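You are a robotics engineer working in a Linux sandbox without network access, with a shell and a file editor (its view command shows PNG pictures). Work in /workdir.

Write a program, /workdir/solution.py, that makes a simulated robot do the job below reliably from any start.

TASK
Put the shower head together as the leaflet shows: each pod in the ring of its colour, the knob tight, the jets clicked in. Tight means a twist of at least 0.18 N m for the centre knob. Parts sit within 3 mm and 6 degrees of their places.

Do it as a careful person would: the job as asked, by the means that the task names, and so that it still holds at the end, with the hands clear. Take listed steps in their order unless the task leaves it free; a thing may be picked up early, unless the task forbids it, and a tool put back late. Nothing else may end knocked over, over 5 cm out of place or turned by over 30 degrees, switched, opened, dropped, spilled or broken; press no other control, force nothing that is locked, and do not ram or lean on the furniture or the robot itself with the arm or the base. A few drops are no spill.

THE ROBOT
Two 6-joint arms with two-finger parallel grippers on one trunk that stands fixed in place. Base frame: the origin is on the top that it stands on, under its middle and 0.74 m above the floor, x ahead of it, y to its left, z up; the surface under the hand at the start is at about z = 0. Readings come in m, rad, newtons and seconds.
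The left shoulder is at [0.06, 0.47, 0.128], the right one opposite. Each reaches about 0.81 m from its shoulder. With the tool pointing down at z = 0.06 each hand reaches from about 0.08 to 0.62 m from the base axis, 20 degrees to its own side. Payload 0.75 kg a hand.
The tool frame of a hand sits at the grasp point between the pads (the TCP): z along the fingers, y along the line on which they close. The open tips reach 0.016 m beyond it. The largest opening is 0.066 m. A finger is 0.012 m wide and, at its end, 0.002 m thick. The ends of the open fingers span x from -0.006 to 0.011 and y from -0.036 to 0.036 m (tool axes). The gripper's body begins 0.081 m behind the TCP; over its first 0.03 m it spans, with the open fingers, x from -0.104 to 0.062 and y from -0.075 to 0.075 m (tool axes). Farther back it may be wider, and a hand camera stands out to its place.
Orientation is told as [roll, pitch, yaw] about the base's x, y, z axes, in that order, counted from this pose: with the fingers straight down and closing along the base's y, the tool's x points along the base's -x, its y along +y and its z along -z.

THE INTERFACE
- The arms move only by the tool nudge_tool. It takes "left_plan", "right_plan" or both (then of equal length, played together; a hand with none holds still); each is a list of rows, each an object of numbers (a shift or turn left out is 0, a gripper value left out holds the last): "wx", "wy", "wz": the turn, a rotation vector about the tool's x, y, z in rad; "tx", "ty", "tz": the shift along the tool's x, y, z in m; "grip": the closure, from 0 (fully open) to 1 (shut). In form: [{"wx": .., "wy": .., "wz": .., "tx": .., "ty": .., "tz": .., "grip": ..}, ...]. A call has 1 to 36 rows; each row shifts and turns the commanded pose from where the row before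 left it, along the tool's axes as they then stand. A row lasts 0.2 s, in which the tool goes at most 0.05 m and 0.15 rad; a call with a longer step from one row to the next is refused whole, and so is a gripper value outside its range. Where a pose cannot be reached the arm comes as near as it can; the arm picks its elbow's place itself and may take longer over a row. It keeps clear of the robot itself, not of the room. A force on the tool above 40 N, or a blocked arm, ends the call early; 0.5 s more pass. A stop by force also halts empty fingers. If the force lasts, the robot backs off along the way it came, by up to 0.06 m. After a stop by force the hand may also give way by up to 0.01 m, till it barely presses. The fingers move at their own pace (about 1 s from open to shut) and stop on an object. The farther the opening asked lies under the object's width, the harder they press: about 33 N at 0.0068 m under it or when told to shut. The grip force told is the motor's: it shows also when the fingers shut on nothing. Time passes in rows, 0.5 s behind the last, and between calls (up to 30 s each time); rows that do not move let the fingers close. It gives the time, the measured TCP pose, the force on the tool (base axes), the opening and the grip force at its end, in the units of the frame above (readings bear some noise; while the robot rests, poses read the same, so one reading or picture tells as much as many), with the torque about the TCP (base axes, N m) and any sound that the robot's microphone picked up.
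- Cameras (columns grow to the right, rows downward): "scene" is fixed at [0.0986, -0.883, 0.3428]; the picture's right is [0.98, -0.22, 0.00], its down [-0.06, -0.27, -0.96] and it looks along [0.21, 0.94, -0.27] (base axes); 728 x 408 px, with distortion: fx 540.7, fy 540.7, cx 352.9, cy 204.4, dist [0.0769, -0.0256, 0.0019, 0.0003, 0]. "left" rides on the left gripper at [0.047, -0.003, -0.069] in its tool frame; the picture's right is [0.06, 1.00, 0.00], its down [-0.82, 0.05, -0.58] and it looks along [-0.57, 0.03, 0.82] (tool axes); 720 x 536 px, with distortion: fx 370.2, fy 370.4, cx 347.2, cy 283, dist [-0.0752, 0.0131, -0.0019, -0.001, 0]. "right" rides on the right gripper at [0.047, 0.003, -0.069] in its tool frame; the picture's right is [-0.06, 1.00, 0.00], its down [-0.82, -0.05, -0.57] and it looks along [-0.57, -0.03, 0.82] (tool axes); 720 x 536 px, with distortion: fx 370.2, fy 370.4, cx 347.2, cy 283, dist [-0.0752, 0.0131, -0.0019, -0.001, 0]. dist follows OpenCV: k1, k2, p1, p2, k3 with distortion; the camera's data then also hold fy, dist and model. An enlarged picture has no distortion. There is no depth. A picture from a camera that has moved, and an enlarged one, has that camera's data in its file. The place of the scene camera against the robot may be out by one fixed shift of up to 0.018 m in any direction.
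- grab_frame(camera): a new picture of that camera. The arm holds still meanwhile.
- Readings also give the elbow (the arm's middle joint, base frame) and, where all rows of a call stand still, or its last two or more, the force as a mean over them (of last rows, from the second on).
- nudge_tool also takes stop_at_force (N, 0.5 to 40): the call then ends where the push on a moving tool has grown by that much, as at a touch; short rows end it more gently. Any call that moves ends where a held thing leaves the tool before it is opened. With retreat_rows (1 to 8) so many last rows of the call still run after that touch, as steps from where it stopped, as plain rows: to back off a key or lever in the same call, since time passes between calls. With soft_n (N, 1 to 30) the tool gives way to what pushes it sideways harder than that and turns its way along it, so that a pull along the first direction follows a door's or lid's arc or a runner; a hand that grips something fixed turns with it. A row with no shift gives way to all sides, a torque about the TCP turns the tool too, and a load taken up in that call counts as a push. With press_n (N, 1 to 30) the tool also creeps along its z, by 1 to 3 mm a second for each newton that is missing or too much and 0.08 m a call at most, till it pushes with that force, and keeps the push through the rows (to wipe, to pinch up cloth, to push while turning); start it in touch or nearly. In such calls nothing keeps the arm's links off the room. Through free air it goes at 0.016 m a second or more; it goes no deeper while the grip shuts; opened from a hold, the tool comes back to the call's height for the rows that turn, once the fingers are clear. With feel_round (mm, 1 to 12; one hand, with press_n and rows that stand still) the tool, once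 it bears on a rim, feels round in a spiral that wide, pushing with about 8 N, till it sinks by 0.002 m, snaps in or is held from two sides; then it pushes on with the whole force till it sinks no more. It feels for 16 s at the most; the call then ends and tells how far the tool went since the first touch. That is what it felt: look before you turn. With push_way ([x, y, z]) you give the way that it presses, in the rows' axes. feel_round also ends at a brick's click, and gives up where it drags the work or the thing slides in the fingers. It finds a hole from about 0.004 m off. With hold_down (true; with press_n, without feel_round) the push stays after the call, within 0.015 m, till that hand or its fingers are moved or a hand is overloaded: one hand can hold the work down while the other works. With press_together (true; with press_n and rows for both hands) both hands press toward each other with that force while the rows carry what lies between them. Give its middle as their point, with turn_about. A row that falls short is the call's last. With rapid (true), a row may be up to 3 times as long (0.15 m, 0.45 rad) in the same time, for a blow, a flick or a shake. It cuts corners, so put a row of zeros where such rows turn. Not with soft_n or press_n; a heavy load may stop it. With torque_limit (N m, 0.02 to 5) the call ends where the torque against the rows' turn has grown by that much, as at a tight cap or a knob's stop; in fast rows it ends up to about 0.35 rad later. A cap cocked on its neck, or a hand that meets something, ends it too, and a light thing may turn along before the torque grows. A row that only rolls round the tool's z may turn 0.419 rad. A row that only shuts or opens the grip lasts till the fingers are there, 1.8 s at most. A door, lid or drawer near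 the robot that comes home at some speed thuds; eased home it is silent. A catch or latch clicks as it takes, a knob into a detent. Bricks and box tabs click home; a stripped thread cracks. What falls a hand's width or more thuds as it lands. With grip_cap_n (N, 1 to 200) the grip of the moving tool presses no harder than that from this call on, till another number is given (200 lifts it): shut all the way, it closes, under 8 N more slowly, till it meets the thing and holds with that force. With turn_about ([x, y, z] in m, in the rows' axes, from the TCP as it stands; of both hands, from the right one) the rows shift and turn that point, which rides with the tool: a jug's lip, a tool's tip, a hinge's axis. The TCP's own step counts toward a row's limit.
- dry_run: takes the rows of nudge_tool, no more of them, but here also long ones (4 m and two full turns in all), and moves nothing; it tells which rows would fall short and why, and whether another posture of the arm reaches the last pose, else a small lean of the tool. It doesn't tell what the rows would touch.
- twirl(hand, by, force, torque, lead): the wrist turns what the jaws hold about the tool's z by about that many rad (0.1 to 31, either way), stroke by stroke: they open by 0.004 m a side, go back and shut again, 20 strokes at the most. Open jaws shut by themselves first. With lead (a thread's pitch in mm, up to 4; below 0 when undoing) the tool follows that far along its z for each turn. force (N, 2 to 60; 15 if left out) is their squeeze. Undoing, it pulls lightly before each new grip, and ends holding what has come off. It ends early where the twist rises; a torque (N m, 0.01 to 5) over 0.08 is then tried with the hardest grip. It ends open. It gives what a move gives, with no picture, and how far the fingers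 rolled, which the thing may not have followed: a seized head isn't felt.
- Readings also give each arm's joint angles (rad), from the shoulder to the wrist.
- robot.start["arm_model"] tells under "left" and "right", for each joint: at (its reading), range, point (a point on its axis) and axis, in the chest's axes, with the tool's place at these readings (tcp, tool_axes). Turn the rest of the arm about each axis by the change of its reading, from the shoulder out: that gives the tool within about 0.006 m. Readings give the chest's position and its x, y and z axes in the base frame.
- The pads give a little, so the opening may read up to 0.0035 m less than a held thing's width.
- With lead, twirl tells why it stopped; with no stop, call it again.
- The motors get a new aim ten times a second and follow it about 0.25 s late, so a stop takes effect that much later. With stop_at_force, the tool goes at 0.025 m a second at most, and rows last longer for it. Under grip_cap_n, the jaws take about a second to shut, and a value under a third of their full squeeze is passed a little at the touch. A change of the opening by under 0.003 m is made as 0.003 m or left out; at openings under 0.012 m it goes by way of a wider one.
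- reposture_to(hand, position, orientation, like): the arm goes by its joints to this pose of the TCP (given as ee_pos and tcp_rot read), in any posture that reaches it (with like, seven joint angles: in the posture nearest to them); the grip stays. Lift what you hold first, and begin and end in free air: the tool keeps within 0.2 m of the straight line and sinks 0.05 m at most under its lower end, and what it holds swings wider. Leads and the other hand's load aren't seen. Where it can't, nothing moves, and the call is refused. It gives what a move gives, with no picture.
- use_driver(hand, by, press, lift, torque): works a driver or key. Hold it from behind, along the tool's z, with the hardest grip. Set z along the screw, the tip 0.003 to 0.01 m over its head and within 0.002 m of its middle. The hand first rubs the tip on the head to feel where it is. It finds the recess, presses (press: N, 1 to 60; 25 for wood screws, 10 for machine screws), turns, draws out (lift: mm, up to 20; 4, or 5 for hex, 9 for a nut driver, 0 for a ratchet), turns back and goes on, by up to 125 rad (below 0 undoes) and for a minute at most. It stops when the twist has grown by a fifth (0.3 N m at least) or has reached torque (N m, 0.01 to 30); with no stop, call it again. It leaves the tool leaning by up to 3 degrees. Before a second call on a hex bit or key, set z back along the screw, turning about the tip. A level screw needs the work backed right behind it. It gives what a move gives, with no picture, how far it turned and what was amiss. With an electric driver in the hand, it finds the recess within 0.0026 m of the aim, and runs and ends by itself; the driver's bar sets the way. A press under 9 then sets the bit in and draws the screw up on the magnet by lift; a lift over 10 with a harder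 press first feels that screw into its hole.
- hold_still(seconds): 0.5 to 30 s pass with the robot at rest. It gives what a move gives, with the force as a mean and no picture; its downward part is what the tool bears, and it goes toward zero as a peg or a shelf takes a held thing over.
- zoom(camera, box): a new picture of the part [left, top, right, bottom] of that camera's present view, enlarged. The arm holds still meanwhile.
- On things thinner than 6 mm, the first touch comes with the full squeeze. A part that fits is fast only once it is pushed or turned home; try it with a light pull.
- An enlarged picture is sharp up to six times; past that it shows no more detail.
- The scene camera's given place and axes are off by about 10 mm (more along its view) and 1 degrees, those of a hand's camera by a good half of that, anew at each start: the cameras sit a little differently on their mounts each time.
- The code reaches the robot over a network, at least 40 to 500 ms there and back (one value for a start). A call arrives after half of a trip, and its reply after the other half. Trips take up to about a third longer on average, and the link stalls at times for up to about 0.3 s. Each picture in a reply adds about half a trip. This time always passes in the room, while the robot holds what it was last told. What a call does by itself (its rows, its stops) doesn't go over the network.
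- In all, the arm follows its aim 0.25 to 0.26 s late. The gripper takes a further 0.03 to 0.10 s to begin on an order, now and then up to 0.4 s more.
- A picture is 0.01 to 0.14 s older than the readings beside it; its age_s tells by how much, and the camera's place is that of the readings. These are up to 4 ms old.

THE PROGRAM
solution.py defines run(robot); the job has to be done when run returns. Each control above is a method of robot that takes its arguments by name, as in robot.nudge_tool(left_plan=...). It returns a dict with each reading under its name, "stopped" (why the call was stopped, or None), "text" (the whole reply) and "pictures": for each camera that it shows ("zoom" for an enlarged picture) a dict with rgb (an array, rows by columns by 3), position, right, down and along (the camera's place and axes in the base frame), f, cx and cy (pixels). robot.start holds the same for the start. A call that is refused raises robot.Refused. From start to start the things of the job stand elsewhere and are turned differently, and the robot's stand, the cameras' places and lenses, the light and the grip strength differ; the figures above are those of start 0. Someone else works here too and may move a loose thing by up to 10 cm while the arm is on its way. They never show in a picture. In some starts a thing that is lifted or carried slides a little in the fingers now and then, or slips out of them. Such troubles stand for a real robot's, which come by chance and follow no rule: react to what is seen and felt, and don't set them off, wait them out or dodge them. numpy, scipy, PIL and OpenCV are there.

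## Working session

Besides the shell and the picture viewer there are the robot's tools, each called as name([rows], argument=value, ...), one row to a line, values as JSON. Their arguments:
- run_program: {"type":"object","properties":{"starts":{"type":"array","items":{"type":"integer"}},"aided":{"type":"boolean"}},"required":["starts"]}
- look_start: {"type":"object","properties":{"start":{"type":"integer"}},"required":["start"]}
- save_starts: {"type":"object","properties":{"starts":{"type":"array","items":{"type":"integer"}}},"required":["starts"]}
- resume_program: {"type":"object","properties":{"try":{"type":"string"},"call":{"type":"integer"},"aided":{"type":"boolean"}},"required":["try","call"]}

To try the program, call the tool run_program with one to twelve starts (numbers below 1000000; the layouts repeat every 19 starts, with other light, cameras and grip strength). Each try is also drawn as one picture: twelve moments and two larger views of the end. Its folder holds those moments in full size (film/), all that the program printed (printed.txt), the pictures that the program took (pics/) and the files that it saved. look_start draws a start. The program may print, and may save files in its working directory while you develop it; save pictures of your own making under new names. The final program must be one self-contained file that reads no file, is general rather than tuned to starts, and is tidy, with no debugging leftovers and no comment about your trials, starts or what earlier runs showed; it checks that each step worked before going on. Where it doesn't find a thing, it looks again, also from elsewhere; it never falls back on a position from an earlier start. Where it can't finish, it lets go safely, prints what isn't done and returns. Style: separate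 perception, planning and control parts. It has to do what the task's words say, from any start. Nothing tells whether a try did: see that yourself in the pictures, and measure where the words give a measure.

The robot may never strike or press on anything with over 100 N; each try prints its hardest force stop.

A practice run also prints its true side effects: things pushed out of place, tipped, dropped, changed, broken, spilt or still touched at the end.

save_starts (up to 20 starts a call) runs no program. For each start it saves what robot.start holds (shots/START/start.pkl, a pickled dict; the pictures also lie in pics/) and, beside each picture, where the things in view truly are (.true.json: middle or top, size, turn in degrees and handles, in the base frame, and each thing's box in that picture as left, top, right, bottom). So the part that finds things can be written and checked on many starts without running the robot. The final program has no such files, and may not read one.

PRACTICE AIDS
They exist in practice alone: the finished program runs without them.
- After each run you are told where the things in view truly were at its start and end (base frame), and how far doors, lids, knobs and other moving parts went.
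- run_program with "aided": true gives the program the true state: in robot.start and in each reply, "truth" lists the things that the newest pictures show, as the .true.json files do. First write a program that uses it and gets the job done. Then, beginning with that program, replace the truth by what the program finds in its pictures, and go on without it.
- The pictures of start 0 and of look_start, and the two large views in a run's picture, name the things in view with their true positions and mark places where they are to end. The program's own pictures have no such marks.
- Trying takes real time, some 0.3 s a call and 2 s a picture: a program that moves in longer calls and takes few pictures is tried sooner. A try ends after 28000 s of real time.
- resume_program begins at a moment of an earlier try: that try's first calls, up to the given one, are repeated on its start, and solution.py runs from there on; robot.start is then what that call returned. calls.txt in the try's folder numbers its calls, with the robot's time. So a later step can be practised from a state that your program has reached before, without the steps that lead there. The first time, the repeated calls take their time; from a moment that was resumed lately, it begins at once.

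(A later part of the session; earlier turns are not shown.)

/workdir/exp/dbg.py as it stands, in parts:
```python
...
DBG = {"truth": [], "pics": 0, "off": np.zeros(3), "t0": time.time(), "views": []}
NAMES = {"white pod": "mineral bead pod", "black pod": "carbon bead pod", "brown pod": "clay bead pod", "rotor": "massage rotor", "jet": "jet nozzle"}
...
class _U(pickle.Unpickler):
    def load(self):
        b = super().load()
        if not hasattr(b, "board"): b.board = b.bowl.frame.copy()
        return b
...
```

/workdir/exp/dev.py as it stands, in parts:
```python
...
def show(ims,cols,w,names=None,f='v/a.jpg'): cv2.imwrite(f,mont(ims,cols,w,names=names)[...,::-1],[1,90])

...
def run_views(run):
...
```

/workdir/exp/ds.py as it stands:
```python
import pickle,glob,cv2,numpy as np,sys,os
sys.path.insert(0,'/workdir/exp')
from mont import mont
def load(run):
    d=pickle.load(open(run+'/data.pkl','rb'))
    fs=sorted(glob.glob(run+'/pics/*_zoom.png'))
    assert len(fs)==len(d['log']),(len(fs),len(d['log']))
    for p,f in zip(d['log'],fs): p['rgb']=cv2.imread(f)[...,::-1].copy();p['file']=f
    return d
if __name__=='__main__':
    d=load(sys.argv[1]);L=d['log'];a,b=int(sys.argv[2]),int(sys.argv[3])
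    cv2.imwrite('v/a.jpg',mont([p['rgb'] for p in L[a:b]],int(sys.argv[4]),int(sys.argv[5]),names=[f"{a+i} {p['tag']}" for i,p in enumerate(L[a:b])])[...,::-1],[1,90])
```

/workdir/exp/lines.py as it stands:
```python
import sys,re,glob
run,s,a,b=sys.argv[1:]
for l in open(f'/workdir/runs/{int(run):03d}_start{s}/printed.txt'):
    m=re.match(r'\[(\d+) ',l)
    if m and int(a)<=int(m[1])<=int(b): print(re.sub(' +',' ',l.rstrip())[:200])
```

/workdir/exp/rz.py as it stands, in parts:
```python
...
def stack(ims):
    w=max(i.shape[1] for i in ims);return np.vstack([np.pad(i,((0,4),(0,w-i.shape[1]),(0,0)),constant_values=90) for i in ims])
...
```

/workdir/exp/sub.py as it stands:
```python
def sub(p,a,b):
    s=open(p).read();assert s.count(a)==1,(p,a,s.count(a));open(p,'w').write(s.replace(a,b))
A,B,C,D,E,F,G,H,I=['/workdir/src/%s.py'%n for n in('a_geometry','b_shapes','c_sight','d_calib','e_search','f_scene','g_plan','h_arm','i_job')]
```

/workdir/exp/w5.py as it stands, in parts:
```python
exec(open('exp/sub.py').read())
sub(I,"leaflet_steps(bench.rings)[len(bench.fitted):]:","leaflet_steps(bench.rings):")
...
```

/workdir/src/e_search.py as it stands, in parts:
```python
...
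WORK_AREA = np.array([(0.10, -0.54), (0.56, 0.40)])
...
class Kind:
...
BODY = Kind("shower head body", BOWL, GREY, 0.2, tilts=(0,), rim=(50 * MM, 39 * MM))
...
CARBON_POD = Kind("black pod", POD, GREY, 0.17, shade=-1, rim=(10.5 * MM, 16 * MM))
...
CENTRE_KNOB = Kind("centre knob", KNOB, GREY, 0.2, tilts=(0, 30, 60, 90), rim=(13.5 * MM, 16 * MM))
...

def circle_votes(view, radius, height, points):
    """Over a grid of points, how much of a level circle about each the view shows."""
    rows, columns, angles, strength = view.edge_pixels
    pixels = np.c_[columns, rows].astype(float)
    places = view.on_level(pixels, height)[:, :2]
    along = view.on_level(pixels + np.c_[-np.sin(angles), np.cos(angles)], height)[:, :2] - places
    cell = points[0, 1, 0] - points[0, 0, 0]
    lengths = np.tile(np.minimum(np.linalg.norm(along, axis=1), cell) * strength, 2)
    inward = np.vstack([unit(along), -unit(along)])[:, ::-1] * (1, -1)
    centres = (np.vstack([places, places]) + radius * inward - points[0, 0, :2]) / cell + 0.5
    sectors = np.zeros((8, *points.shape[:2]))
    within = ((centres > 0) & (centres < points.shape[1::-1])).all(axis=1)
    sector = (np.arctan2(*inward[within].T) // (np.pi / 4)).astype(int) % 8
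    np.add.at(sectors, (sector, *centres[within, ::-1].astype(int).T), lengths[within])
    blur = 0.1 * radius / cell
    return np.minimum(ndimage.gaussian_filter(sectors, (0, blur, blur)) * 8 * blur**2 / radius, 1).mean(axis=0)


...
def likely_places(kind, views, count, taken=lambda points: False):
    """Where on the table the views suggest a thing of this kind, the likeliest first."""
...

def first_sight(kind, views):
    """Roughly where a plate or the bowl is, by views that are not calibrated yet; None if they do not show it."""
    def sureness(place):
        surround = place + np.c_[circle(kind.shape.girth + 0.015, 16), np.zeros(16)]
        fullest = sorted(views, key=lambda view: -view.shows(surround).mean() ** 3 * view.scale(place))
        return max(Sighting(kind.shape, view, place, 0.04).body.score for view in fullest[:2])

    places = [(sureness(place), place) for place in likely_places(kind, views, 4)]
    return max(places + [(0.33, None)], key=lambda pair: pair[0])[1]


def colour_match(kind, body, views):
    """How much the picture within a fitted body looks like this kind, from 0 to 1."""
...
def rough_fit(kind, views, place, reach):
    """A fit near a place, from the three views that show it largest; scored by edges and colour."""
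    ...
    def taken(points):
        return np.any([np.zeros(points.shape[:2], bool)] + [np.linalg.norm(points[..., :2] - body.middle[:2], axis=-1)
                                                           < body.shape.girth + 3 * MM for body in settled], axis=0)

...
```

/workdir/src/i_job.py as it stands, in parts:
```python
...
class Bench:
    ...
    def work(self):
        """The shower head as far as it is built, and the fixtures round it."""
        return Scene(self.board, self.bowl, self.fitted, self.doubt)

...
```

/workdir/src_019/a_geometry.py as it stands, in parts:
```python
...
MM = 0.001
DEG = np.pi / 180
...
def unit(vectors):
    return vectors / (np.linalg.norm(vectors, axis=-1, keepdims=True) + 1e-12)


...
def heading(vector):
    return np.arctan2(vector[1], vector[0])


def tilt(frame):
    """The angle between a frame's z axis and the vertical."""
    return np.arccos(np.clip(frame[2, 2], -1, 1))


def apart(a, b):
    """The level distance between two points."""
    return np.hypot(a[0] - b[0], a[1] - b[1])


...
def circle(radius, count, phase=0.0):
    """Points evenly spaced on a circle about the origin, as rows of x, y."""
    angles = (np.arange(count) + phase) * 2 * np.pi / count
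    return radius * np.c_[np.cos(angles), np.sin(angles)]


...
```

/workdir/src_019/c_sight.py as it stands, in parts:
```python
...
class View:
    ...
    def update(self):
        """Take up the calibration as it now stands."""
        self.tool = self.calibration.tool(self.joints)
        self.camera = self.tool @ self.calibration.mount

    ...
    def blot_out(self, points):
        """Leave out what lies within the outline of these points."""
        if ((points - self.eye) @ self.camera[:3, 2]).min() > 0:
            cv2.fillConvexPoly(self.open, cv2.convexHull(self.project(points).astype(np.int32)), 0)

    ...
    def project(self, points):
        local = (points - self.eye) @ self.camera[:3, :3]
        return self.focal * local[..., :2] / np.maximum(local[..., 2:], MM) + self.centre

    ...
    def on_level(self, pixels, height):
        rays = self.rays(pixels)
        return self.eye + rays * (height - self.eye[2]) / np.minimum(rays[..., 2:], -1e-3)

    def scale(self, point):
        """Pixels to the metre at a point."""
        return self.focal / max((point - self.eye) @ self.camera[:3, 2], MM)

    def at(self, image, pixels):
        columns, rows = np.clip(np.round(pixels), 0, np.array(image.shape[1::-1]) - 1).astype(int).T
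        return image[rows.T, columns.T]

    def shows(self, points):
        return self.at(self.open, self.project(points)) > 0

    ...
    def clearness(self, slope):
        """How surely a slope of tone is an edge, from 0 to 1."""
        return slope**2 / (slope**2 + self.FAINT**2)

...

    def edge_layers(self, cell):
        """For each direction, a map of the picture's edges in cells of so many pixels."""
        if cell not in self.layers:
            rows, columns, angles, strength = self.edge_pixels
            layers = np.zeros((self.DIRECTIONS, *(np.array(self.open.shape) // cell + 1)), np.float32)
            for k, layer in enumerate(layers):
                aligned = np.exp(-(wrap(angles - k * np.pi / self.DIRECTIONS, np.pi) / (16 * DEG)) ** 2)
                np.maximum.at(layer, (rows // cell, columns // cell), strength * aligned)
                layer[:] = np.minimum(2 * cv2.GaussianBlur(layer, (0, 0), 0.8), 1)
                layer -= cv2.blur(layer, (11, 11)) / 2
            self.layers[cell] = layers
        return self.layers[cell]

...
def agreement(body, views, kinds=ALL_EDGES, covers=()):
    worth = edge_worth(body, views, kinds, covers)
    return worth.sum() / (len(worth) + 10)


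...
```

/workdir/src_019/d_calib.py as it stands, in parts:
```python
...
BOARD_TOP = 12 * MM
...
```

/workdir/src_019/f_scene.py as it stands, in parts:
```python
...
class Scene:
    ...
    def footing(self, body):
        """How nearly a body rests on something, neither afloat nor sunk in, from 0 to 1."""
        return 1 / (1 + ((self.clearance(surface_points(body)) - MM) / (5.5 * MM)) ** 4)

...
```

```bash
cd /workdir; grep -h "stock centre\|SETBACK" runs/020_start49/printed.txt; grep SETBACK runs/020_start*/printed.txt; grep -h "stock centre" runs/01[789]_start*/printed.txt runs/020_start*/printed.txt | cut -c1-150; cat exp/u10.py; cat > exp/w6.py <<'E'
exec(open('/workdir/exp/dev.py').read())
g=run_views('runs/020_start49')
P=np.array([0.302,-0.405,0.018]);ims=[];names=[]
for k in list(range(10,19))+list(range(122,131))+list(range(145,154)):
    v=g(k)
    if k<19: v.calibration.errors=g(122).calibration.errors; v.update()
    if v.shows(P[None])[0]:
        u,w=v.project(P).astype(int);im=np.pad(v.rgb,((80,80),(80,80),(0,0)))[w:w+160,u:u+160];ims.append(cv2.resize(im,None,fx=2,fy=2,interpolation=cv2.INTER_CUBIC));names.append(str(k))
show(ims,6,260,names)
E
python exp/w6.py
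```

```text
[95 p44] stock centre knob 0.26(232,203)
[417 p130] stock centre knob 0.17(517,174)
[467 p153] stock centre knob 0.08(359,-30)
[509 p173] stock centre knob 
[509 p173] SETBACK it is nowhere to be seen
runs/020_start38/printed.txt:[384 p109] SETBACK it is not seen in its seat
runs/020_start43/printed.txt:[399 p112] SETBACK it is not seen in its seat
runs/020_start49/printed.txt:[509 p173] SETBACK it is nowhere to be seen
runs/020_start52/printed.txt:[104 p47] SETBACK it is no longer where it was
runs/020_start52/printed.txt:[313 p105] SETBACK the fingers met something
[96 p44] stock centre knob 0.61*(451,-380) 0.31(367,-42) 0.20(211,63) 0.17(365,-102)
[97 p44] stock centre knob 0.44*(336,-385) 0.20(410,-10) 0.20(361,-90) 0.16(186,152) 0.15(369,-34)
[95 p44] stock centre knob 0.35(228,204) 0.30*(303,-405) 0.15(361,-37)
[95 p44] stock centre knob 0.38(365,4) 0.37*(340,-315) 0.34(267,-157) 0.31(234,302)
[95 p44] stock centre knob 0.58*(454,-344) 0.29(372,-49) 0.22(273,-205) 0.21(148,-418) 0.13(354,-93)
[97 p44] stock centre knob 0.60*(440,-355) 0.32(420,-5) 0.27(236,246)
[250 p91] stock centre knob 0.56*(440,-355) 0.24(416,-8) 0.23(234,248) 0.23(160,152)
[96 p44] stock centre knob 0.47*(302,-346) 0.33(427,-18) 0.16(363,-104)
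[148 p67] stock centre knob 0.50*(302,-346) 0.47(354,-54) 0.24(196,195) 0.20(409,-15)
[95 p44] stock centre knob 0.51(455,-387) 0.35(375,-96) 0.26(436,-53) 0.24(258,53) 0.13(372,-145)
[214 p84] stock centre knob 0.52(456,-387) 0.27(368,-95) 0.26(264,50) 0.21(433,-54) 0.17(237,195)
[276 p114] stock centre knob 0.46(454,-387) 0.31(364,-102) 0.29(265,50) 0.24(421,-57) 0.21(238,177)
[330 p140] stock centre knob 0.51(454,-387) 0.26(419,-57) 0.24(265,52) 0.24(360,-94) 0.15(372,-151)
[96 p44] stock centre knob 0.59*(381,-362) 0.36(274,-206) 0.28(412,-12) 0.23(150,-419)
[95 p44] stock centre knob 0.55*(466,-308) 0.36(227,148) 0.30(365,-37) 0.29(418,-14) 0.17(389,-134)
[237 p91] stock centre knob 0.51*(465,-308) 0.26(226,145) 0.14(367,-107)
[304 p122] stock centre knob 0.61*(466,-308) 0.28(368,-48) 0.26(233,153)
[360 p149] stock centre knob 0.57*(466,-308) 0.29(226,146) 0.28(154,-439) 0.28(432,-14)
[96 p44] stock centre knob 0.66*(397,-373) 0.30(224,232) 0.26(406,-19) 0.20(357,-95)
[97 p44] stock centre knob 0.62*(418,-371) 0.31(362,-101) 0.21(145,-422) 0.21(384,-191) 0.19(363,-148)
[210 p84] stock centre knob 0.61*(418,-371) 0.30(267,-261) 0.28(347,-99) 0.24(239,170) 0.18(409,-67) 0.11(354,-153)
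[277 p116] stock centre knob 0.56*(418,-371) 0.30(266,-392) 0.27(239,168) 0.26(394,-198) 0.24(407,-68)
[331 p142] stock centre knob 0.61*(418,-371) 0.37(239,171) 0.31(268,-256) 0.17(382,-193) 0.13(361,-154)
[97 p44] stock centre knob 0.45*(464,-394) 0.20(229,240) 0.20(361,-39) 0.17(349,-96) 0.15(405,-23)
[95 p44] stock centre knob 0.51*(467,-335) 0.24(422,-17) 0.23(148,-419) 0.20(187,82) 0.15(362,-99)
[96 p44] stock centre knob 0.59*(478,-334) 0.23(241,257)
[96 p44] stock centre knob 0.56*(469,-367)
[274 p98] stock centre knob 0.57*(469,-367)
[96 p44] stock centre knob 0.53*(392,-394) 0.09(229,199) 0.09(473,233)
[96 p44] stock centre knob 0.57*(441,-335) 0.18(231,222) 0.15(412,-10)
[146 p67] stock centre knob 0.66*(440,-335) 0.10(273,-204) 0.09(230,223)
[98 p44] stock centre knob 0.40*(302,-345) 0.11(364,-39) 0.11(407,-14)
[367 p121] stock centre knob 0.45*(302,-345) 0.08(359,-105)
[95 p44] stock centre knob 0.50*(468,-450)
[148 p67] stock centre knob 0.45*(468,-451)
[469 p156] stock centre knob 0.50*(468,-450)
[513 p177] stock centre knob 0.52*(467,-450)
[551 p195] stock centre knob 0.46*(468,-450)
[97 p44] stock centre knob 0.60*(466,-308) 0.12(147,-419) 0.10(227,149)
[202 p79] stock centre knob 0.59*(466,-308) 0.10(229,153)
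[95 p44] stock centre knob 0.60*(396,-373) 0.22(267,-343)
[248 p90] stock centre knob 0.56*(397,-373) 0.10(226,237) 0.10(268,-211)
[95 p44] stock centre knob 0.13(406,-14)
[464 p141] stock centre knob 0.55*(450,-380) 0.13(409,-14)
[96 p44] stock centre knob 0.45*(336,-386) 0.12(147,-418)
[96 p44] stock centre knob 0.45*(341,-314) 0.12(267,-156)
[97 p44] stock centre knob 0.55*(454,-343) 0.09(273,-206)
[97 p44] stock centre knob 0.52*(440,-356)
[95 p44] stock centre knob 0.26(232,203)
[417 p130] stock centre knob 0.17(517,174)
[467 p153] stock centre knob 0.08(359,-30)
[509 p173] stock centre knob 
[97 p44] stock centre knob 0.44*(467,-450) 0.21(209,63)
[149 p67] stock centre knob 0.34*(468,-451)
[95 p44] stock centre knob 0.63*(418,-371) 0.17(377,-194) 0.08(246,171)
"""stock taking on every survey of a run: u10.py RUN starts"""
exec(open('/workdir/exp/dev.py').read())
import sys,io
class R: _n=0
DBG['robot']=R()
for s in map(int,sys.argv[2:]):
    run=f'runs/{int(sys.argv[1]):03d}_start{s}';g=run_views(run);txt=open(run+'/printed.txt').read()
    ends=sorted({(int(n),int(k)) for n,k in re.findall(r'\[(\d+) p(\d+)\] stock',txt)})
    states=sorted(int(re.findall(r'state(\d+)',f)[0]) for f in glob.glob(run+'/state*.pkl'))
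    for n,k in ends:
        b=_U(open(f'{run}/state{max([x for x in states if x<=n])}.pkl','rb')).load()
        V=[g(j) for j in (range(1,19) if n==ends[0][0] else range(k-17,k+1))]
        for v in V: v.calibration.errors=b.arms[v.p['side']].calibration.errors
        DBG['truth']=[t for v in V for t in v.p['truth'] or [] if 'centre' in t]
        t0=time.process_time();ls=log_stock;log_stock=lambda b:0;b.take_stock(V);log_stock=ls;o=[]
        for kind,bodies in b.stock.items():
            ts=[t for t in DBG['truth'] if t['name']==NAMES.get(kind.name,kind.name)]
            ok=[any(apart(t['centre'],x.middle)<0.02 for t in ts) for x in bodies]
            w=b.wanted[kind]
            o.append(('' if sum(ok[:w])==w else '!!')+kind.name.split()[0][:5]+':'+','.join('%d[%d]%s'%(100*x.score,b.work.clearance(surface_points(x))/MM,'' if good else '(%d,%d)'%tuple(x.middle[:2]/MM)) for x,good in zip(bodies,ok) if good or x.score>.25))
        print(s,k,' '.join(o),'t=%.0f'%(time.process_time()-t0),flush=True)
```

View /workdir/v/a.jpg

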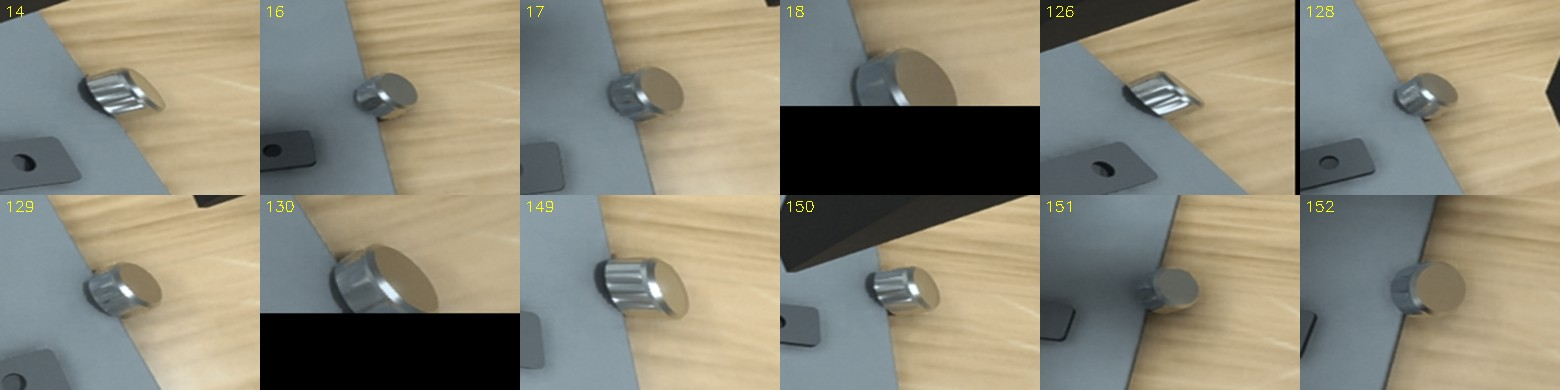

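```bash
cd /workdir && sed -n 95,152p src/b_shapes.py; cat > exp/surv.py <<'E'
exec(open('/workdir/exp/dev.py').read())
class R: _n=0
DBG['robot']=R()
def surveys(run):
    g=run_views(run);txt=open(run+'/printed.txt').read()
    ends=sorted({(int(n),int(k)) for n,k in re.findall(r'\[(\d+) p(\d+)\] stock',txt)})
    states=sorted(int(re.findall(r'state(\d+)',f)[0]) for f in glob.glob(run+'/state*.pkl'))
    for n,k in ends:
        b=_U(open(f'{run}/state{max([x for x in states if x<=n])}.pkl','rb')).load()
        V=[g(j) for j in (range(1,19) if n==ends[0][0] else range(k-17,k+1))]
        for v in V: v.calibration.errors=b.arms[v.p['side']].calibration.errors;v.update();b.work.blot_out(v)
        DBG['truth']=[t for v in V for t in v.p['truth'] or [] if 'centre' in t]
        tb=[t for t in DBG['truth'] if t['name']=='shower head parts board'][0]['centre']
        off=np.r_[b.board[:2,3]-(0.415,tb[1]),b.board[2,3]-0.012]
        yield k,b,V,off
def where(name): return np.array([t for t in DBG['truth'] if t['name']==name][0]['centre'])
E
cat > exp/w7.py <<'E'
exec(open('/workdir/exp/surv.py').read())
for s in (49,38,52):
    for k,b,V,off in surveys(f'runs/020_start{s}'):
        P=where('centre knob')+off
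        pl=likely_places(CENTRE_KNOB,V,12)
        f=rough_fit(CENTRE_KNOB,V,np.r_[P[:2],0.0174],0.01)
        sh=sorted((v for v in V if v.shows(P[None])[0]),key=lambda v:-v.scale(P))[:3]
        print(s,k,'rank',[(i,int(apart(p,P)/MM)) for i,p in enumerate(pl) if apart(p,P)<0.025],len(pl),'fit %.2f agr %.2f col %.2f'%(f.score,agreement(f,sh),colour_match(CENTRE_KNOB,f,sh)),(f.middle-P)/MM,'tilt %.0f foot %.2f'%(tilt(f.frame)/DEG,b.work.footing(f)),flush=True)
E
time python exp/w7.py
```

```text
    def hides(self, points, eye):
        """Which points this body hides from the eye, all in its own frame."""
        rays = unit(eye - points)
        return self.contains(points[:, None] + rays[:, None] * self.RAY_STEPS[:, None]).any(axis=1)

    def outline(self, eye):
        """The rims, and the lines along which the eye grazes the walls."""
        edges = self.rims
        radii, heights = self.walls[self.walls[:, 0] < np.hypot(eye[0], eye[1])].T
        for side in (-1, 1):
            angles = heading(eye) + side * np.arccos(radii / np.hypot(eye[0], eye[1]))
            edges += Edges(np.c_[radii * np.cos(angles), radii * np.sin(angles), heights], np.tile(UP, (len(radii), 1)))
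        return edges


def spray_plate_marks():
    holes = circle(JET_CIRCLE / MM, 4, 0.5)
    dots = np.vstack([circle(radius, count, 0.5) for radius, count in ((19, 16), (27, 20), (36, 28), (46, 36))])
    clear = np.linalg.norm(dots[:, None] - np.vstack([holes, (49, 0)]), axis=2).min(axis=1) > 8.7
    return round_edges(1.0, 4.2, 6, dots[clear]) + round_edges(4.3, 4, 16, holes)


def rotor_marks():
    vane = straight_edges([(14, -1, 11), (23, -1, 11), (23, 1, 11), (14, 1, 11)], 1.5)
    return sum((vane.carried(pose(axes=turn(UP * k * np.pi / 6))) for k in range(12)), NO_EDGES)


def ring_marks():
    small, *large = np.roll(circle(RING_CIRCLE / MM, 4), 2, axis=0)
    return (round_edges(7.3, 11, 24, [small]) + round_edges(9.8, 11.3, 24, [small])
            + round_edges(11.35, 11, 32, large) + round_edges(13.8, 11.4, 32, large))


def rib_edges():
    return straight_edges([(43.3, -2, 22), (43.3, -2, 43), (43.3, 2, 43), (43.3, 2, 22)], 1.0)


RING_CIRCLE = 29 * MM
JET_CIRCLE = 34 * MM

POD = Shape([(0, 0), (10, 0), (11, 1), (11, 15), (10, 16), (0, 16)],
            round_edges(1.2, 16, 8, np.vstack([(0, 0), circle(4, 6), circle(7.6, 12)])), np.pi / 3, grip=(11, 13, 3.5))
LIMITER = Shape([(0, 0), (6, 0), (7, 1), (7, 15), (6, 16), (0, 16)], round_edges(1, 16, 8, circle(3.7, 6)), np.pi / 3,
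                grip=(7, 13, 3.5))
JET = Shape([(0, 0), (3, 0), (4, 1), (4, 4), (6.5, 4), (6.5, 13.5), (5, 15), (0, 15)], round_edges(1.3, 15.2, 20),
            grip=(6.5, 11.5, 6))
KNOB = Shape([(0, 0), (14.5, 0), (14.5, 15), (12.5, 17), (0, 17)], grip=(14.5, 9, 7))
ROTOR = Shape([(11.4, 0), (14, 0), (14, 10.5), (13.5, 11), (11.4, 11), (10.3, 10), (10.3, 1)], rotor_marks(), np.pi / 6,
              unseen=[(14, 0), (14, 10.5)], bulk=[(10.3, 0), (23, 0), (23, 11), (10.3, 11)], grip=(23, 7.5, 3.5))
CHANNEL_PLATE = Shape([(6.3, 0), (47.1, 0), (47.1, 4), (10, 4), (10, 15.5), (9.5, 16), (6.4, 16), (5.25, 15), (5.25, 1.2)],
                      round_edges(2.6, 4.2, 20, circle(34, 12, 0.5)), np.pi / 6, notch_edges(42.3, 47, 2.7, 4),
                      grip=(10, 12, 12))
SPRAY_PLATE = Shape([(6.3, 0), (51.9, 0), (51.9, 4), (12, 4), (12, 13.5), (11.5, 14), (6.4, 14), (5.2, 13), (5.2, 1.1)],
                    spray_plate_marks(), np.pi / 2, notch_edges(42.5, 52, 2.7, 4), grip=(12, 11, 11))
BOWL = Shape([(0, 0), (52, 0), (52, 38.5), (51.5, 39), (49, 39), (48, 38), (48, 22), (45, 22), (45, 6), (5, 6),
              (5, 51), (4, 52), (3, 52), (3, 63), (2, 64), (0, 64)],
             ring_marks(), 2 * np.pi, rib_edges(), unseen=[(52, 0), (51.5, 39), (4, 52), (3, 52)])
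49 44 rank [(9, 2)] 14 fit 0.28 agr 0.39 col 0.52 [ 2.96 -0.93 -4.12] tilt 31 foot 0.86
49 130 rank [(4, 2)] 12 fit 0.27 agr 0.39 col 0.47 [1.61 3.64 2.25] tilt 60 foot 0.90
49 153 rank [(9, 2)] 12 fit 0.26 agr 0.36 col 0.52 [ 3.11 -0.74 -2.5 ] tilt 33 foot 0.98
49 173 rank [(7, 4)] 12 fit 0.37 agr 0.46 col 0.63 [ 2.67 -1.03 -2.39] tilt 37 foot 0.98
38 44 rank [(2, 2)] 14 fit 0.51 agr 0.68 col 0.57 [-1.38 -0.53  0.91] tilt 1 foot 1.00
38 141 rank [(0, 12)] 12 fit 0.55 agr 0.69 col 0.64 [-2.24 -0.49  1.57] tilt 1 foot 1.00
52 44 rank [(0, 10), (12, 10)] 15 fit 0.48 agr 0.56 col 0.73 [-3.78 -0.47 -1.31] tilt 3 foot 0.92
52 67 rank [(0, 11), (12, 10)] 14 fit 0.48 agr 0.56 col 0.72 [-2.43 -1.28 -2.78] tilt 3 foot 0.70
real	0m24.948s
user	0m27.141s
sys	0m0.398s
```

```bash
cd /workdir && grep -h "stock " runs/020_start38/printed.txt; python exp/lines.py 20 38 368 420 | cut -c1-190; echo; python exp/lines.py 20 43 385 430 | cut -c1-190; echo;  python exp/lines.py 20 52 300 335 | cut -c1-190
```

```text
[95 p44] stock spray plate 0.60*(372,-228)
[95 p44] stock flow limiter 0.74*(469,134)
[95 p44] stock brown pod 0.73*(230,213)
[95 p44] stock channel plate 0.73*(476,246)
[95 p44] stock rotor 0.53*(409,137)
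[95 p44] stock jet 0.67*(466,-326) 0.52*(229,-212) 0.45*(267,-150) 0.43*(275,-212)
[95 p44] stock white pod 0.63*(274,11) 0.30(535,-382)
[95 p44] stock centre knob 0.13(406,-14)
[95 p44] stock black pod 0.62*(212,62) 0.08(457,-383) 0.08(430,-14)
[464 p141] stock jet 0.67*(466,-327) 0.66*(267,-149) 0.62*(229,-213) 0.46*(274,-213)
[464 p141] stock centre knob 0.55*(450,-380) 0.13(409,-14)
[369 p106] in hand 0.85 [ 2.58 0. 12.6 ] -> [ 2.27 0.36 12.42] axis [ -0.05 0. -57.3 ] -> [ 0.37 0.12 -57.29]
[371 p106] line_up [ 0.67 0.34 -0.23] yaw 0.01 elbow 0.81
[372 p106] line_up [0.57 1.55 0.17] yaw 0.11 elbow 0.81
[373 p106] line_up [ 0.27 0.01 -0.21] yaw -0.11 elbow 0.81
[374 p107] in hand 0.85 [ 2.27 0.36 12.42] -> [ 2.25 0.37 12.48] axis [ 0.37 0.12 -57.29] -> [ 0.25 0.09 -57.3 ]
[375 p107] sunk [0.19 0.06 7.7 ] [0.3, -1.2, 0.3]
[376 p107] sunk [ 0.01 -0.27 0.9 ] [2.3, 1.1, 6.5]
[377 p107] pushed [-0.06 -0.31 0.59] [-0.1, -0.7, 14.3]
[384 p109] bowl 0.76 [-0. -0.39 -0.09 -0. -0. 0.16] 0.75 [ 0.01 -0.44 -0.06 -0. -0.01 -3.21] heading -2.10
[384 p109] seat check rotor score 0.45 col 0.60 [416.45 -73.52 44.86] tilt 6.8 | truth off [ 0.45 -3.52 0.86] tilt 0
[384 p109] off seat [ 0.63 -1.24 1.63] 6.58
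[384 p109] SETBACK it is not seen in its seat
[388 p111] inspect right rotor score 0.76 col 0.53 [416.07 -73.45 44.07] tilt 0.2 | truth off [ 0.07 -3.45 0.07] tilt 0 bear -0.5
[392 p113] bowl 0.78 [-0.02 0.37 0.22 0. 0. 1.38] 0.78 [-0.06 0.13 -0.32 0. 0.01 1.83] heading -0.49
[392 p113] seat check rotor score 0.63 col 0.54 [416.3 -73.03 43.58] tilt 0.2 | truth off [ 0.3 -3.03 -0.42] tilt 0
[392 p113] off seat [ 0.24 -0.44 0.37] 0.11
[392 p113] ===== spray plate t=1288 clock=1055.7
[398 p116] inspect right spray plate score 0.75 col 0.88 [ 372.88 -227.82 18.9 ] tilt 0.2 | truth off [-0.12 -2.82 -0.1 ] tilt 0 bear -0.8
[398 p116] errand right SEAT merit -1.6 open 38 psi 0 slant 0 t=1300
[400 p117] hover 0.52 0.90 [0. 0. 0.] [-0.06 -0.12 0.34]
[402 p117] line_up [ 1.37 0.47 -1.34] yaw 0.25 elbow 1.63
[403 p117] line_up [0.95 0.23 1.35] yaw -0.17 elbow 1.63
[404 p117] closed in [0.71 0.11 1.35] [1.5, 0.9, 0.4]
[405 p117] gap 21.8 24.0 32.9 [0.63 0.09 1.07]
[408 p118] in hand 0.84 [ 2.97 0. 18.57] -> [ 2.88 0.32 18.14] axis [ 0.12 -0. -57.3 ] -> [ 0.03 -0.04 -57.3 ]
[410 p118] line_up [1.32 1.07 0.69] yaw 0.06 elbow 0.77
[411 p118] line_up [-0.42 -0.61 -0.35] yaw 0.02 elbow 0.79
[412 p119] in hand 0.85 [ 2.88 0.32 18.14] -> [ 2.88 0.34 18.16] axis [ 0.03 -0.04 -57.3 ] -> [ 0.01 0.01 -57.3 ]
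[413 p119] sunk [-0.7 -0.79 8.86] [2.1, 1.9, 1.0]
[414 p119] sunk [-0.6 -0.63 1.56] [1.4, 2.2, 1.2]
[415 p119] pushed [-0.74 -0.76 -0.14] [0.3, -1.0, 9.1]

[385 p110] in hand 0.84 [ 3.38 -0.25 18.39] -> [ 3.38 -0.25 18.44] axis [ -0.16 0.21 -57.3 ] -> [ -0.11 0.13 -57.3 ]
[386 p110] sunk [ 0.89 0.65 10.88] [0.0, -0.6, 5.4]
[387 p110] sunk [0.19 0.85 5.68] [-2.6, -2.0, 4.6]
[388 p110] sunk [-0.13 1.04 2.2 ] [-0.7, -1.0, 16.6]
[389 p110] pushed [-0.41 0.68 2.29] [-2.0, -1.0, 8.5]
[390 p110] rocked [-0.52 0.35 2.08] [1.4, 2.5, 9.7]
[391 p110] rocked [-0.61 0.19 1.89] [1.7, 1.1, 14.2]
[392 p110] rocked [-0.7 0.42 1.69] [2.2, 2.5, 14.1]
[399 p112] bowl 0.52 [-0.33 -0.37 -0.28 -0. 0. 0.06] 0.48 [-0.29 -0.31 -0.38 -0. 0. 0.18] heading -0.62
[399 p112] seat check spray plate score 0.80 col 0.93 [418.53 -70.55 61.43] tilt 3.6 | truth off [2.53 0.45 0.43] tilt 4
[399 p112] off seat [ 0.47 -0.24 3.61] 3.63
[399 p112] SETBACK it is not seen in its seat
[405 p115] inspect right spray plate score 0.72 col 0.93 [418.53 -70.52 61.32] tilt 3.5 | truth off [2.53 0.48 0.32] tilt 4 bear -0.4
[405 p115] errand right SEAT merit -1.3 open 38 psi 0 slant 4 t=1481
[407 p116] hover 0.45 0.83 [-0.2 -0.2 0. ] [-0.04 0.07 0.16]
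[409 p116] line_up [0.57 2.15 1.2 ] yaw -0.09 elbow 0.81
[410 p116] line_up [-0.64 0.77 0. ] yaw -0.09 elbow 0.83
[412 p116] closed in [-1.56 -0.46 -0.5 ] [0.4, 0.3, 1.7]
[413 p116] gap 22.0 24.0 28.9 [-1.77 -0.88 -1.2 ]
[416 p117] in hand 0.82 [ 1.28 0. 16.4 ] -> [ 1.32 -0.25 16.44] axis [ -0.1 0. -57.3] -> [ -0.05 -0.03 -57.3 ]
[418 p117] line_up [1.26 1.71 1.39] yaw 0.12 elbow 0.75
[419 p117] line_up [-0.82 -0.19 -3.71] yaw -0.05 elbow 0.78
[420 p117] line_up [-0.13 -1.55 -2.71] yaw -0.05 elbow 0.78
[421 p117] line_up [1.24 0.8 3.59] yaw -0.05 elbow 0.76
[422 p117] line_up [0.16 1.16 2.09] yaw -0.17 elbow 0.76
[423 p117] line_up [-1.54 -1.44 -4.62] yaw 0.07 elbow 0.78
[424 p117] line_up [-1.27 -0.43 -2.31] yaw -0.11 elbow 0.78
[425 p118] in hand 0.82 [ 1.32 -0.25 16.44] -> [ 1.25 -0.17 16.44] axis [ -0.05 -0.03 -57.3 ] -> [ 0.8 -0.24 -57.29]
[426 p118] sunk [-0.35 0.79 11.79] [-0.3, -0.3, 1.5]
[427 p118] pushed [-1.27 -1.03 5.58] [-0.8, -1.4, 3.4]
[428 p118] rocked [-0.86 -0.89 3.28] [-0.1, -0.1, 5.7]
[429 p118] sunk [-0.41 -0.35 2.99] [-2.4, -1.5, 15.4]
[430 p118] pushed [-0.39 -0.29 2.99] [1.7, 2.3, 16.8]

[304 p104] inspect right brown pod score 0.87 col 0.83 [183.89 130.38 9.22] tilt 0.2 | truth off [ 1.89 -1.62 1.22] tilt 0 bear 0.6
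[304 p104] errand right SEAT merit -3.6 open 36 psi 10 slant 10 t=952
[306 p105] hover 0.65 0.89 [0. 0. 0.] [-0.06 0.11 -0.15]
[308 p105] line_up [ 0.75 -1.25 -8.53] yaw -0.22 elbow 0.47
[310 p105] line_up [-0.5 -0.52 -4.73] yaw 0.10 elbow 0.46
[313 p105] met 3.2237214377991132 [-0.2, 1.0, 1.7]
[313 p105] SETBACK the fingers met something
[321 p107] inspect left brown pod score 0.91 col 0.90 [184.21 131.42 8.56] tilt 0.2 | truth off [ 2.21 -0.58 0.56] tilt 0 bear -0.1
[326 p109] inspect right brown pod score 0.89 col 0.83 [183.67 130.33 9.07] tilt 0.3 | truth off [ 1.67 -1.67 1.07] tilt 0 bear 0.4
[326 p109] errand right SEAT merit -3.7 open 36 psi 10 slant 10 t=1016
[328 p110] hover 0.65 0.89 [ 0.2 -0.2 0. ] [ 0.16 0.28 -0.22]
[330 p110] line_up [-0.56 -1.39 -4.48] yaw 0.34 elbow 0.47
[332 p110] line_up [0.61 0.76 2.87] yaw 0.32 elbow 0.45
[334 p110] closed in [0.38 2. 1.56] [0.3, 2.6, -0.1]
[335 p110] gap 20.6 22.0 30.6 [ 0.23 0.61 -1.82]
```

```bash
cd /workdir && cat > exp/w8.py <<'E'
exec(open('/workdir/exp/surv.py').read())
def busy_map(kind, views, points, free):
    size = kind.shape.girth / (points[0, 1, 0] - points[0, 0, 0])
    total, weight = np.zeros((2, *free.shape))
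    for view in views:
        rows, columns, angles, strength = view.edge_pixels
        places = (view.on_level(np.c_[columns, rows].astype(float), points[0, 0, 2]) - points[0, 0])[:, :2] * size / kind.shape.girth + 0.5
        ok = ((places > 0) & (places < points.shape[1::-1])).all(axis=1)
        S = np.zeros((4, *free.shape))
        np.add.at(S, ((angles[ok] // (np.pi / 4)).astype(int) % 4, *places[ok, ::-1].astype(int).T), strength[ok] ** 8)
        total += np.minimum(ndimage.gaussian_filter(S, (0, .6*size, .6*size)) / 0.05, 1).prod(axis=0) ** .5
        weight += view.shows(points)
    return total / (ndimage.gaussian_filter(weight, 8) + 1) * free
ims=[]
for s in (49,38):
    for k,b,V,off in surveys(f'runs/020_start{s}'):
        P=where('centre knob')+off;kind=CENTRE_KNOB
        cell = min(kind.shape.girth / 8, 4 * MM)
        xs, ys = (np.arange(low, high, cell) for low, high in WORK_AREA.T)
        points = np.stack(np.meshgrid(xs, ys, [kind.shape.height / 2 + BOARD_TOP * 0.7]), axis=-1)[:, :, 0]
        free=np.ones(points.shape[:2],bool)
        for m in (rim_map,patch_map,busy_map):
            a=m(kind,V,points,free);im=cv2.applyColorMap(np.clip(a*300,0,255).astype(np.uint8),cv2.COLORMAP_INFERNO)[...,::-1].copy()
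            cv2.circle(im,tuple(((P[:2]-points[0,0,:2])/cell).astype(int).tolist()),16,(0,255,0),1);ims.append(im)
        if s==38:
            for p in likely_places(kind,V,4):
                f=rough_fit(kind,V,p,0.01);print(p/MM,f.middle/MM,f.score,b.work.footing(f),tilt(f.frame)/DEG)
        if k>44 or s==38: break
show(ims,9,175)
E
python exp/w8.py
```

```text
[212.37  61.75  16.9 ] [214.69  65.74   8.76] 0.24110956085947224 0.2856714262426706 35.05793526611048
[274.     9.19  16.9 ] [278.97  13.    10.89] 0.29458744091464517 0.3305054345824638 33.31905142433137
[ 453.44 -382.31   16.9 ] [ 451.45 -380.61   21.83] 0.5138428238046349 0.9992106788317288 0.6039967351852016
[228.69 215.81  16.9 ] [225.9  212.57  22.5 ] 0.0641099357396787 0.6202982429177357 38.51934609859809
[417.19 -12.56  16.9 ] [406.55 -14.22  25.43] 0.1944716694178787 0.67145365 87.76116412668165
[237.75 243.    16.9 ] [233.19 243.22   8.17] 0.19180521344942703 0.33314736671570666 86.9401485229022
```

View /workdir/v/a.jpg

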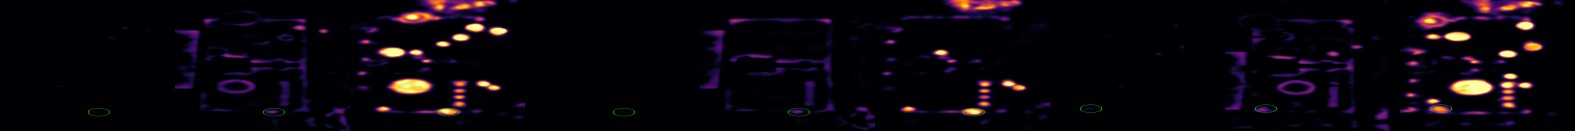

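```bash
cd /workdir && cat > exp/w9.py <<'E'
exec(open('exp/sub.py').read())
s=open(E).read()
a=s.index('def circle_votes');b=s.index('def first_sight')
s=s[:a]+'''def tally(places, sectors, weights, points, blur):
    """Weights at places, summed over a grid of points and blurred; one grid for each of eight sectors."""
    cell = points[0, 1, 0] - points[0, 0, 0]
    cells = (places - points[0, 0, :2]) / cell + 0.5
    within = ((cells > 0) & (cells < points.shape[1::-1])).all(axis=1)
    grids = np.zeros((8, *points.shape[:2]), np.float32)
    np.add.at(grids, (sectors[within].astype(int) % 8, *cells[within, ::-1].astype(int).T), weights[within])
    return np.array([cv2.GaussianBlur(grid, (0, 0), blur / cell) for grid in grids]) * (blur / cell) ** 2


def circle_votes(view, radius, height, points):
    """Over a grid of points, how much of a level circle about each the view shows."""
    places, along, strength = view.edges_on_level(height)
    lengths = np.tile(np.minimum(np.linalg.norm(along, axis=1), radius / 8) * strength, 2)
    inward = np.vstack([unit(along), -unit(along)])[:, ::-1] * (1, -1)
    arcs = tally(np.vstack([places, places]) + radius * inward, heading(inward.T) // (np.pi / 4), lengths, points, 0.1 * radius)
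    return np.minimum(arcs * 8 / radius, 1).mean(axis=0)


def rim_map(kind, views, points, free):
    """Over a grid of points, how far the views show this kind's rim, standing on the table or the board."""
    radius, height = kind.rim
    total, weight = np.zeros((2, *free.shape))
    for view in views:
        votes = np.maximum(*(circle_votes(view, radius, height + floor, points) for floor in (0, BOARD_TOP)))
        total += ndimage.maximum_filter(votes**3, 5)
        weight += view.shows(points)
    return ndimage.gaussian_filter(total / (ndimage.gaussian_filter(weight, 8) + 1), 1) * free * 2


def clutter_map(kind, views, points, free):
    """Over a grid of points, how far the views show sharp edges that run every way, as a part has however it lies."""
    total, weight = np.zeros((2, *free.shape))
    for view in views:
        places, along, strength = view.edges_on_level(points[0, 0, 2])
        lengths = np.minimum(np.linalg.norm(along, axis=1), MM) * strength**8
        edges = tally(places, heading(along.T) // (np.pi / 8), lengths, points, 0.7 * kind.shape.girth)
        total += np.tanh(edges * 60 / kind.shape.girth).prod(axis=0) ** 0.25
        weight += view.shows(points)
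    return total / (ndimage.gaussian_filter(weight, 8) + 1) * free


def likely_places(kind, views, maps, count, taken=lambda points: False):
    """Where on the table these maps of the views suggest a thing of this kind: so many places for each, the likeliest first."""
    cell = min(kind.shape.girth / (8 if kind.rim else 4), 4 * MM)
    xs, ys = (np.arange(low, high, cell) for low, high in WORK_AREA.T)
    points = np.stack(np.meshgrid(xs, ys, [kind.shape.height / 2 + BOARD_TOP * 0.7]), axis=-1)[:, :, 0]
    free = ~np.broadcast_to(taken(points), points.shape[:2])
    places = []
    for make_map in maps:
        score = make_map(kind, views, points, free)
        peaks = (score == ndimage.maximum_filter(score, int(2 * kind.shape.girth / cell) + 1)) & (score > 0.04)
        peaks &= ndimage.binary_erosion(free)
        best = points[peaks][np.argsort(-score[peaks])[:count]]
        places += [place for place in best if all(apart(place, other) > kind.shape.girth / 2 for other in places)]
    return places


def usual_maps(kind):
    return [rim_map] * bool(kind.rim) + [patch_map] * (kind is not BODY)


'''+s[b:]
open(E,'w').write(s)
sub(E,"likely_places(kind, views, 4)]","likely_places(kind, views, usual_maps(kind), 4)]")
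sub(C,'''    def edge_layers(self, cell):''','''    def edges_on_level(self, height):
        """The picture's edges as if they lay at this height: places, the step along each, and clearness."""
        rows, columns, angles, strength = self.edge_pixels
        pixels = np.c_[columns, rows].astype(float)
        places = self.on_level(pixels, height)[:, :2]
        return places, self.on_level(pixels + np.c_[-np.sin(angles), np.cos(angles)], height)[:, :2] - places, strength

    def edge_layers(self, cell):''')
E
python exp/w9.py; cat > exp/w7.py <<'E'
exec(open('/workdir/exp/surv.py').read())
for run in sys.argv[1:]:
    for k,b,V,off in surveys(f'runs/{run}'):
        o=[]
        for kind in (CENTRE_KNOB,CARBON_POD):
            if not b.wanted[kind]: continue
            P=where(NAMES.get(kind.name,kind.name))+off
            for m in (rim_map,patch_map,clutter_map):
                pl=likely_places(kind,V,[m],30)
                o.append('%-12s'%str([(i,int(apart(p,P)/MM)) for i,p in enumerate(pl) if apart(p,P)<0.02][:1]))
            o.append('|')
        print(run,k,*o,flush=True)
E
(python exp/w7.py 020_start{49,38,52,41} > /tmp/a.txt &  python exp/w7.py 020_start{39,43,47,56} 019_start{31,35,36} > /tmp/b.txt; wait); cat /tmp/a.txt /tmp/b.txt
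```

```text
020_start49 44 [(3, 4)]     [(7, 2)]     [(8, 4)]     | [(3, 2)]     [(0, 4)]     [(1, 13)]    |
020_start49 130 [(0, 4)]     [(4, 2)]     [(2, 11)]    |
020_start49 153 []           [(8, 2)]     [(3, 7)]     |
020_start49 173 []           [(7, 4)]     [(1, 10)]    |
020_start38 44 [(2, 2)]     [(5, 12)]    [(12, 7)]    | [(3, 3)]     [(0, 0)]     [(18, 16)]   |
020_start38 141 [(0, 12)]    [(1, 12)]    [(6, 6)]     |
020_start52 44 [(0, 10)]    [(9, 10)]    [(17, 6)]    | [(3, 4)]     [(0, 4)]     [(1, 1)]     |
020_start52 67 [(0, 11)]    [(10, 10)]   [(9, 8)]     | [(3, 3)]     [(1, 5)]     [(0, 14)]    |
020_start41 44 [(0, 2)]     [(19, 7)]    [(15, 11)]   | [(2, 3)]     [(1, 3)]     [(11, 8)]    |
020_start39 44 [(0, 2)]     [(5, 4)]     [(10, 18)]   | [(1, 0)]     [(0, 0)]     [(16, 16)]   |
020_start43 44 [(0, 0)]     [(21, 10)]   [(10, 3)]    | [(1, 2)]     [(0, 0)]     [(7, 15)]    |
020_start47 44 [(0, 5)]     [(3, 12)]    [(20, 6)]    | [(1, 4)]     [(0, 3)]     [(1, 14)]    |
020_start56 44 [(0, 3)]     [(9, 7)]     [(11, 3)]    | [(1, 1)]     [(9, 5)]     [(4, 12)]    |
019_start31 44 [(0, 2)]     []           []           | [(3, 4)]     [(1, 4)]     [(5, 4)]     |
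019_start31 121 [(0, 0)]     [(25, 10)]   []           |
019_start35 44 [(0, 3)]     [(10, 16)]   [(11, 11)]   | [(3, 1)]     [(0, 2)]     [(0, 3)]     |
019_start35 79 [(0, 3)]     [(21, 14)]   [(14, 13)]   | [(3, 1)]     [(0, 2)]     [(0, 8)]     |
019_start36 44 [(0, 2)]     [(1, 4)]     [(14, 0)]    | [(3, 1)]     [(8, 4)]     [(0, 7)]     |
019_start36 90 [(0, 2)]     [(0, 6)]     [(7, 8)]     | [(2, 3)]     [(6, 4)]     [(6, 11)]    |
```

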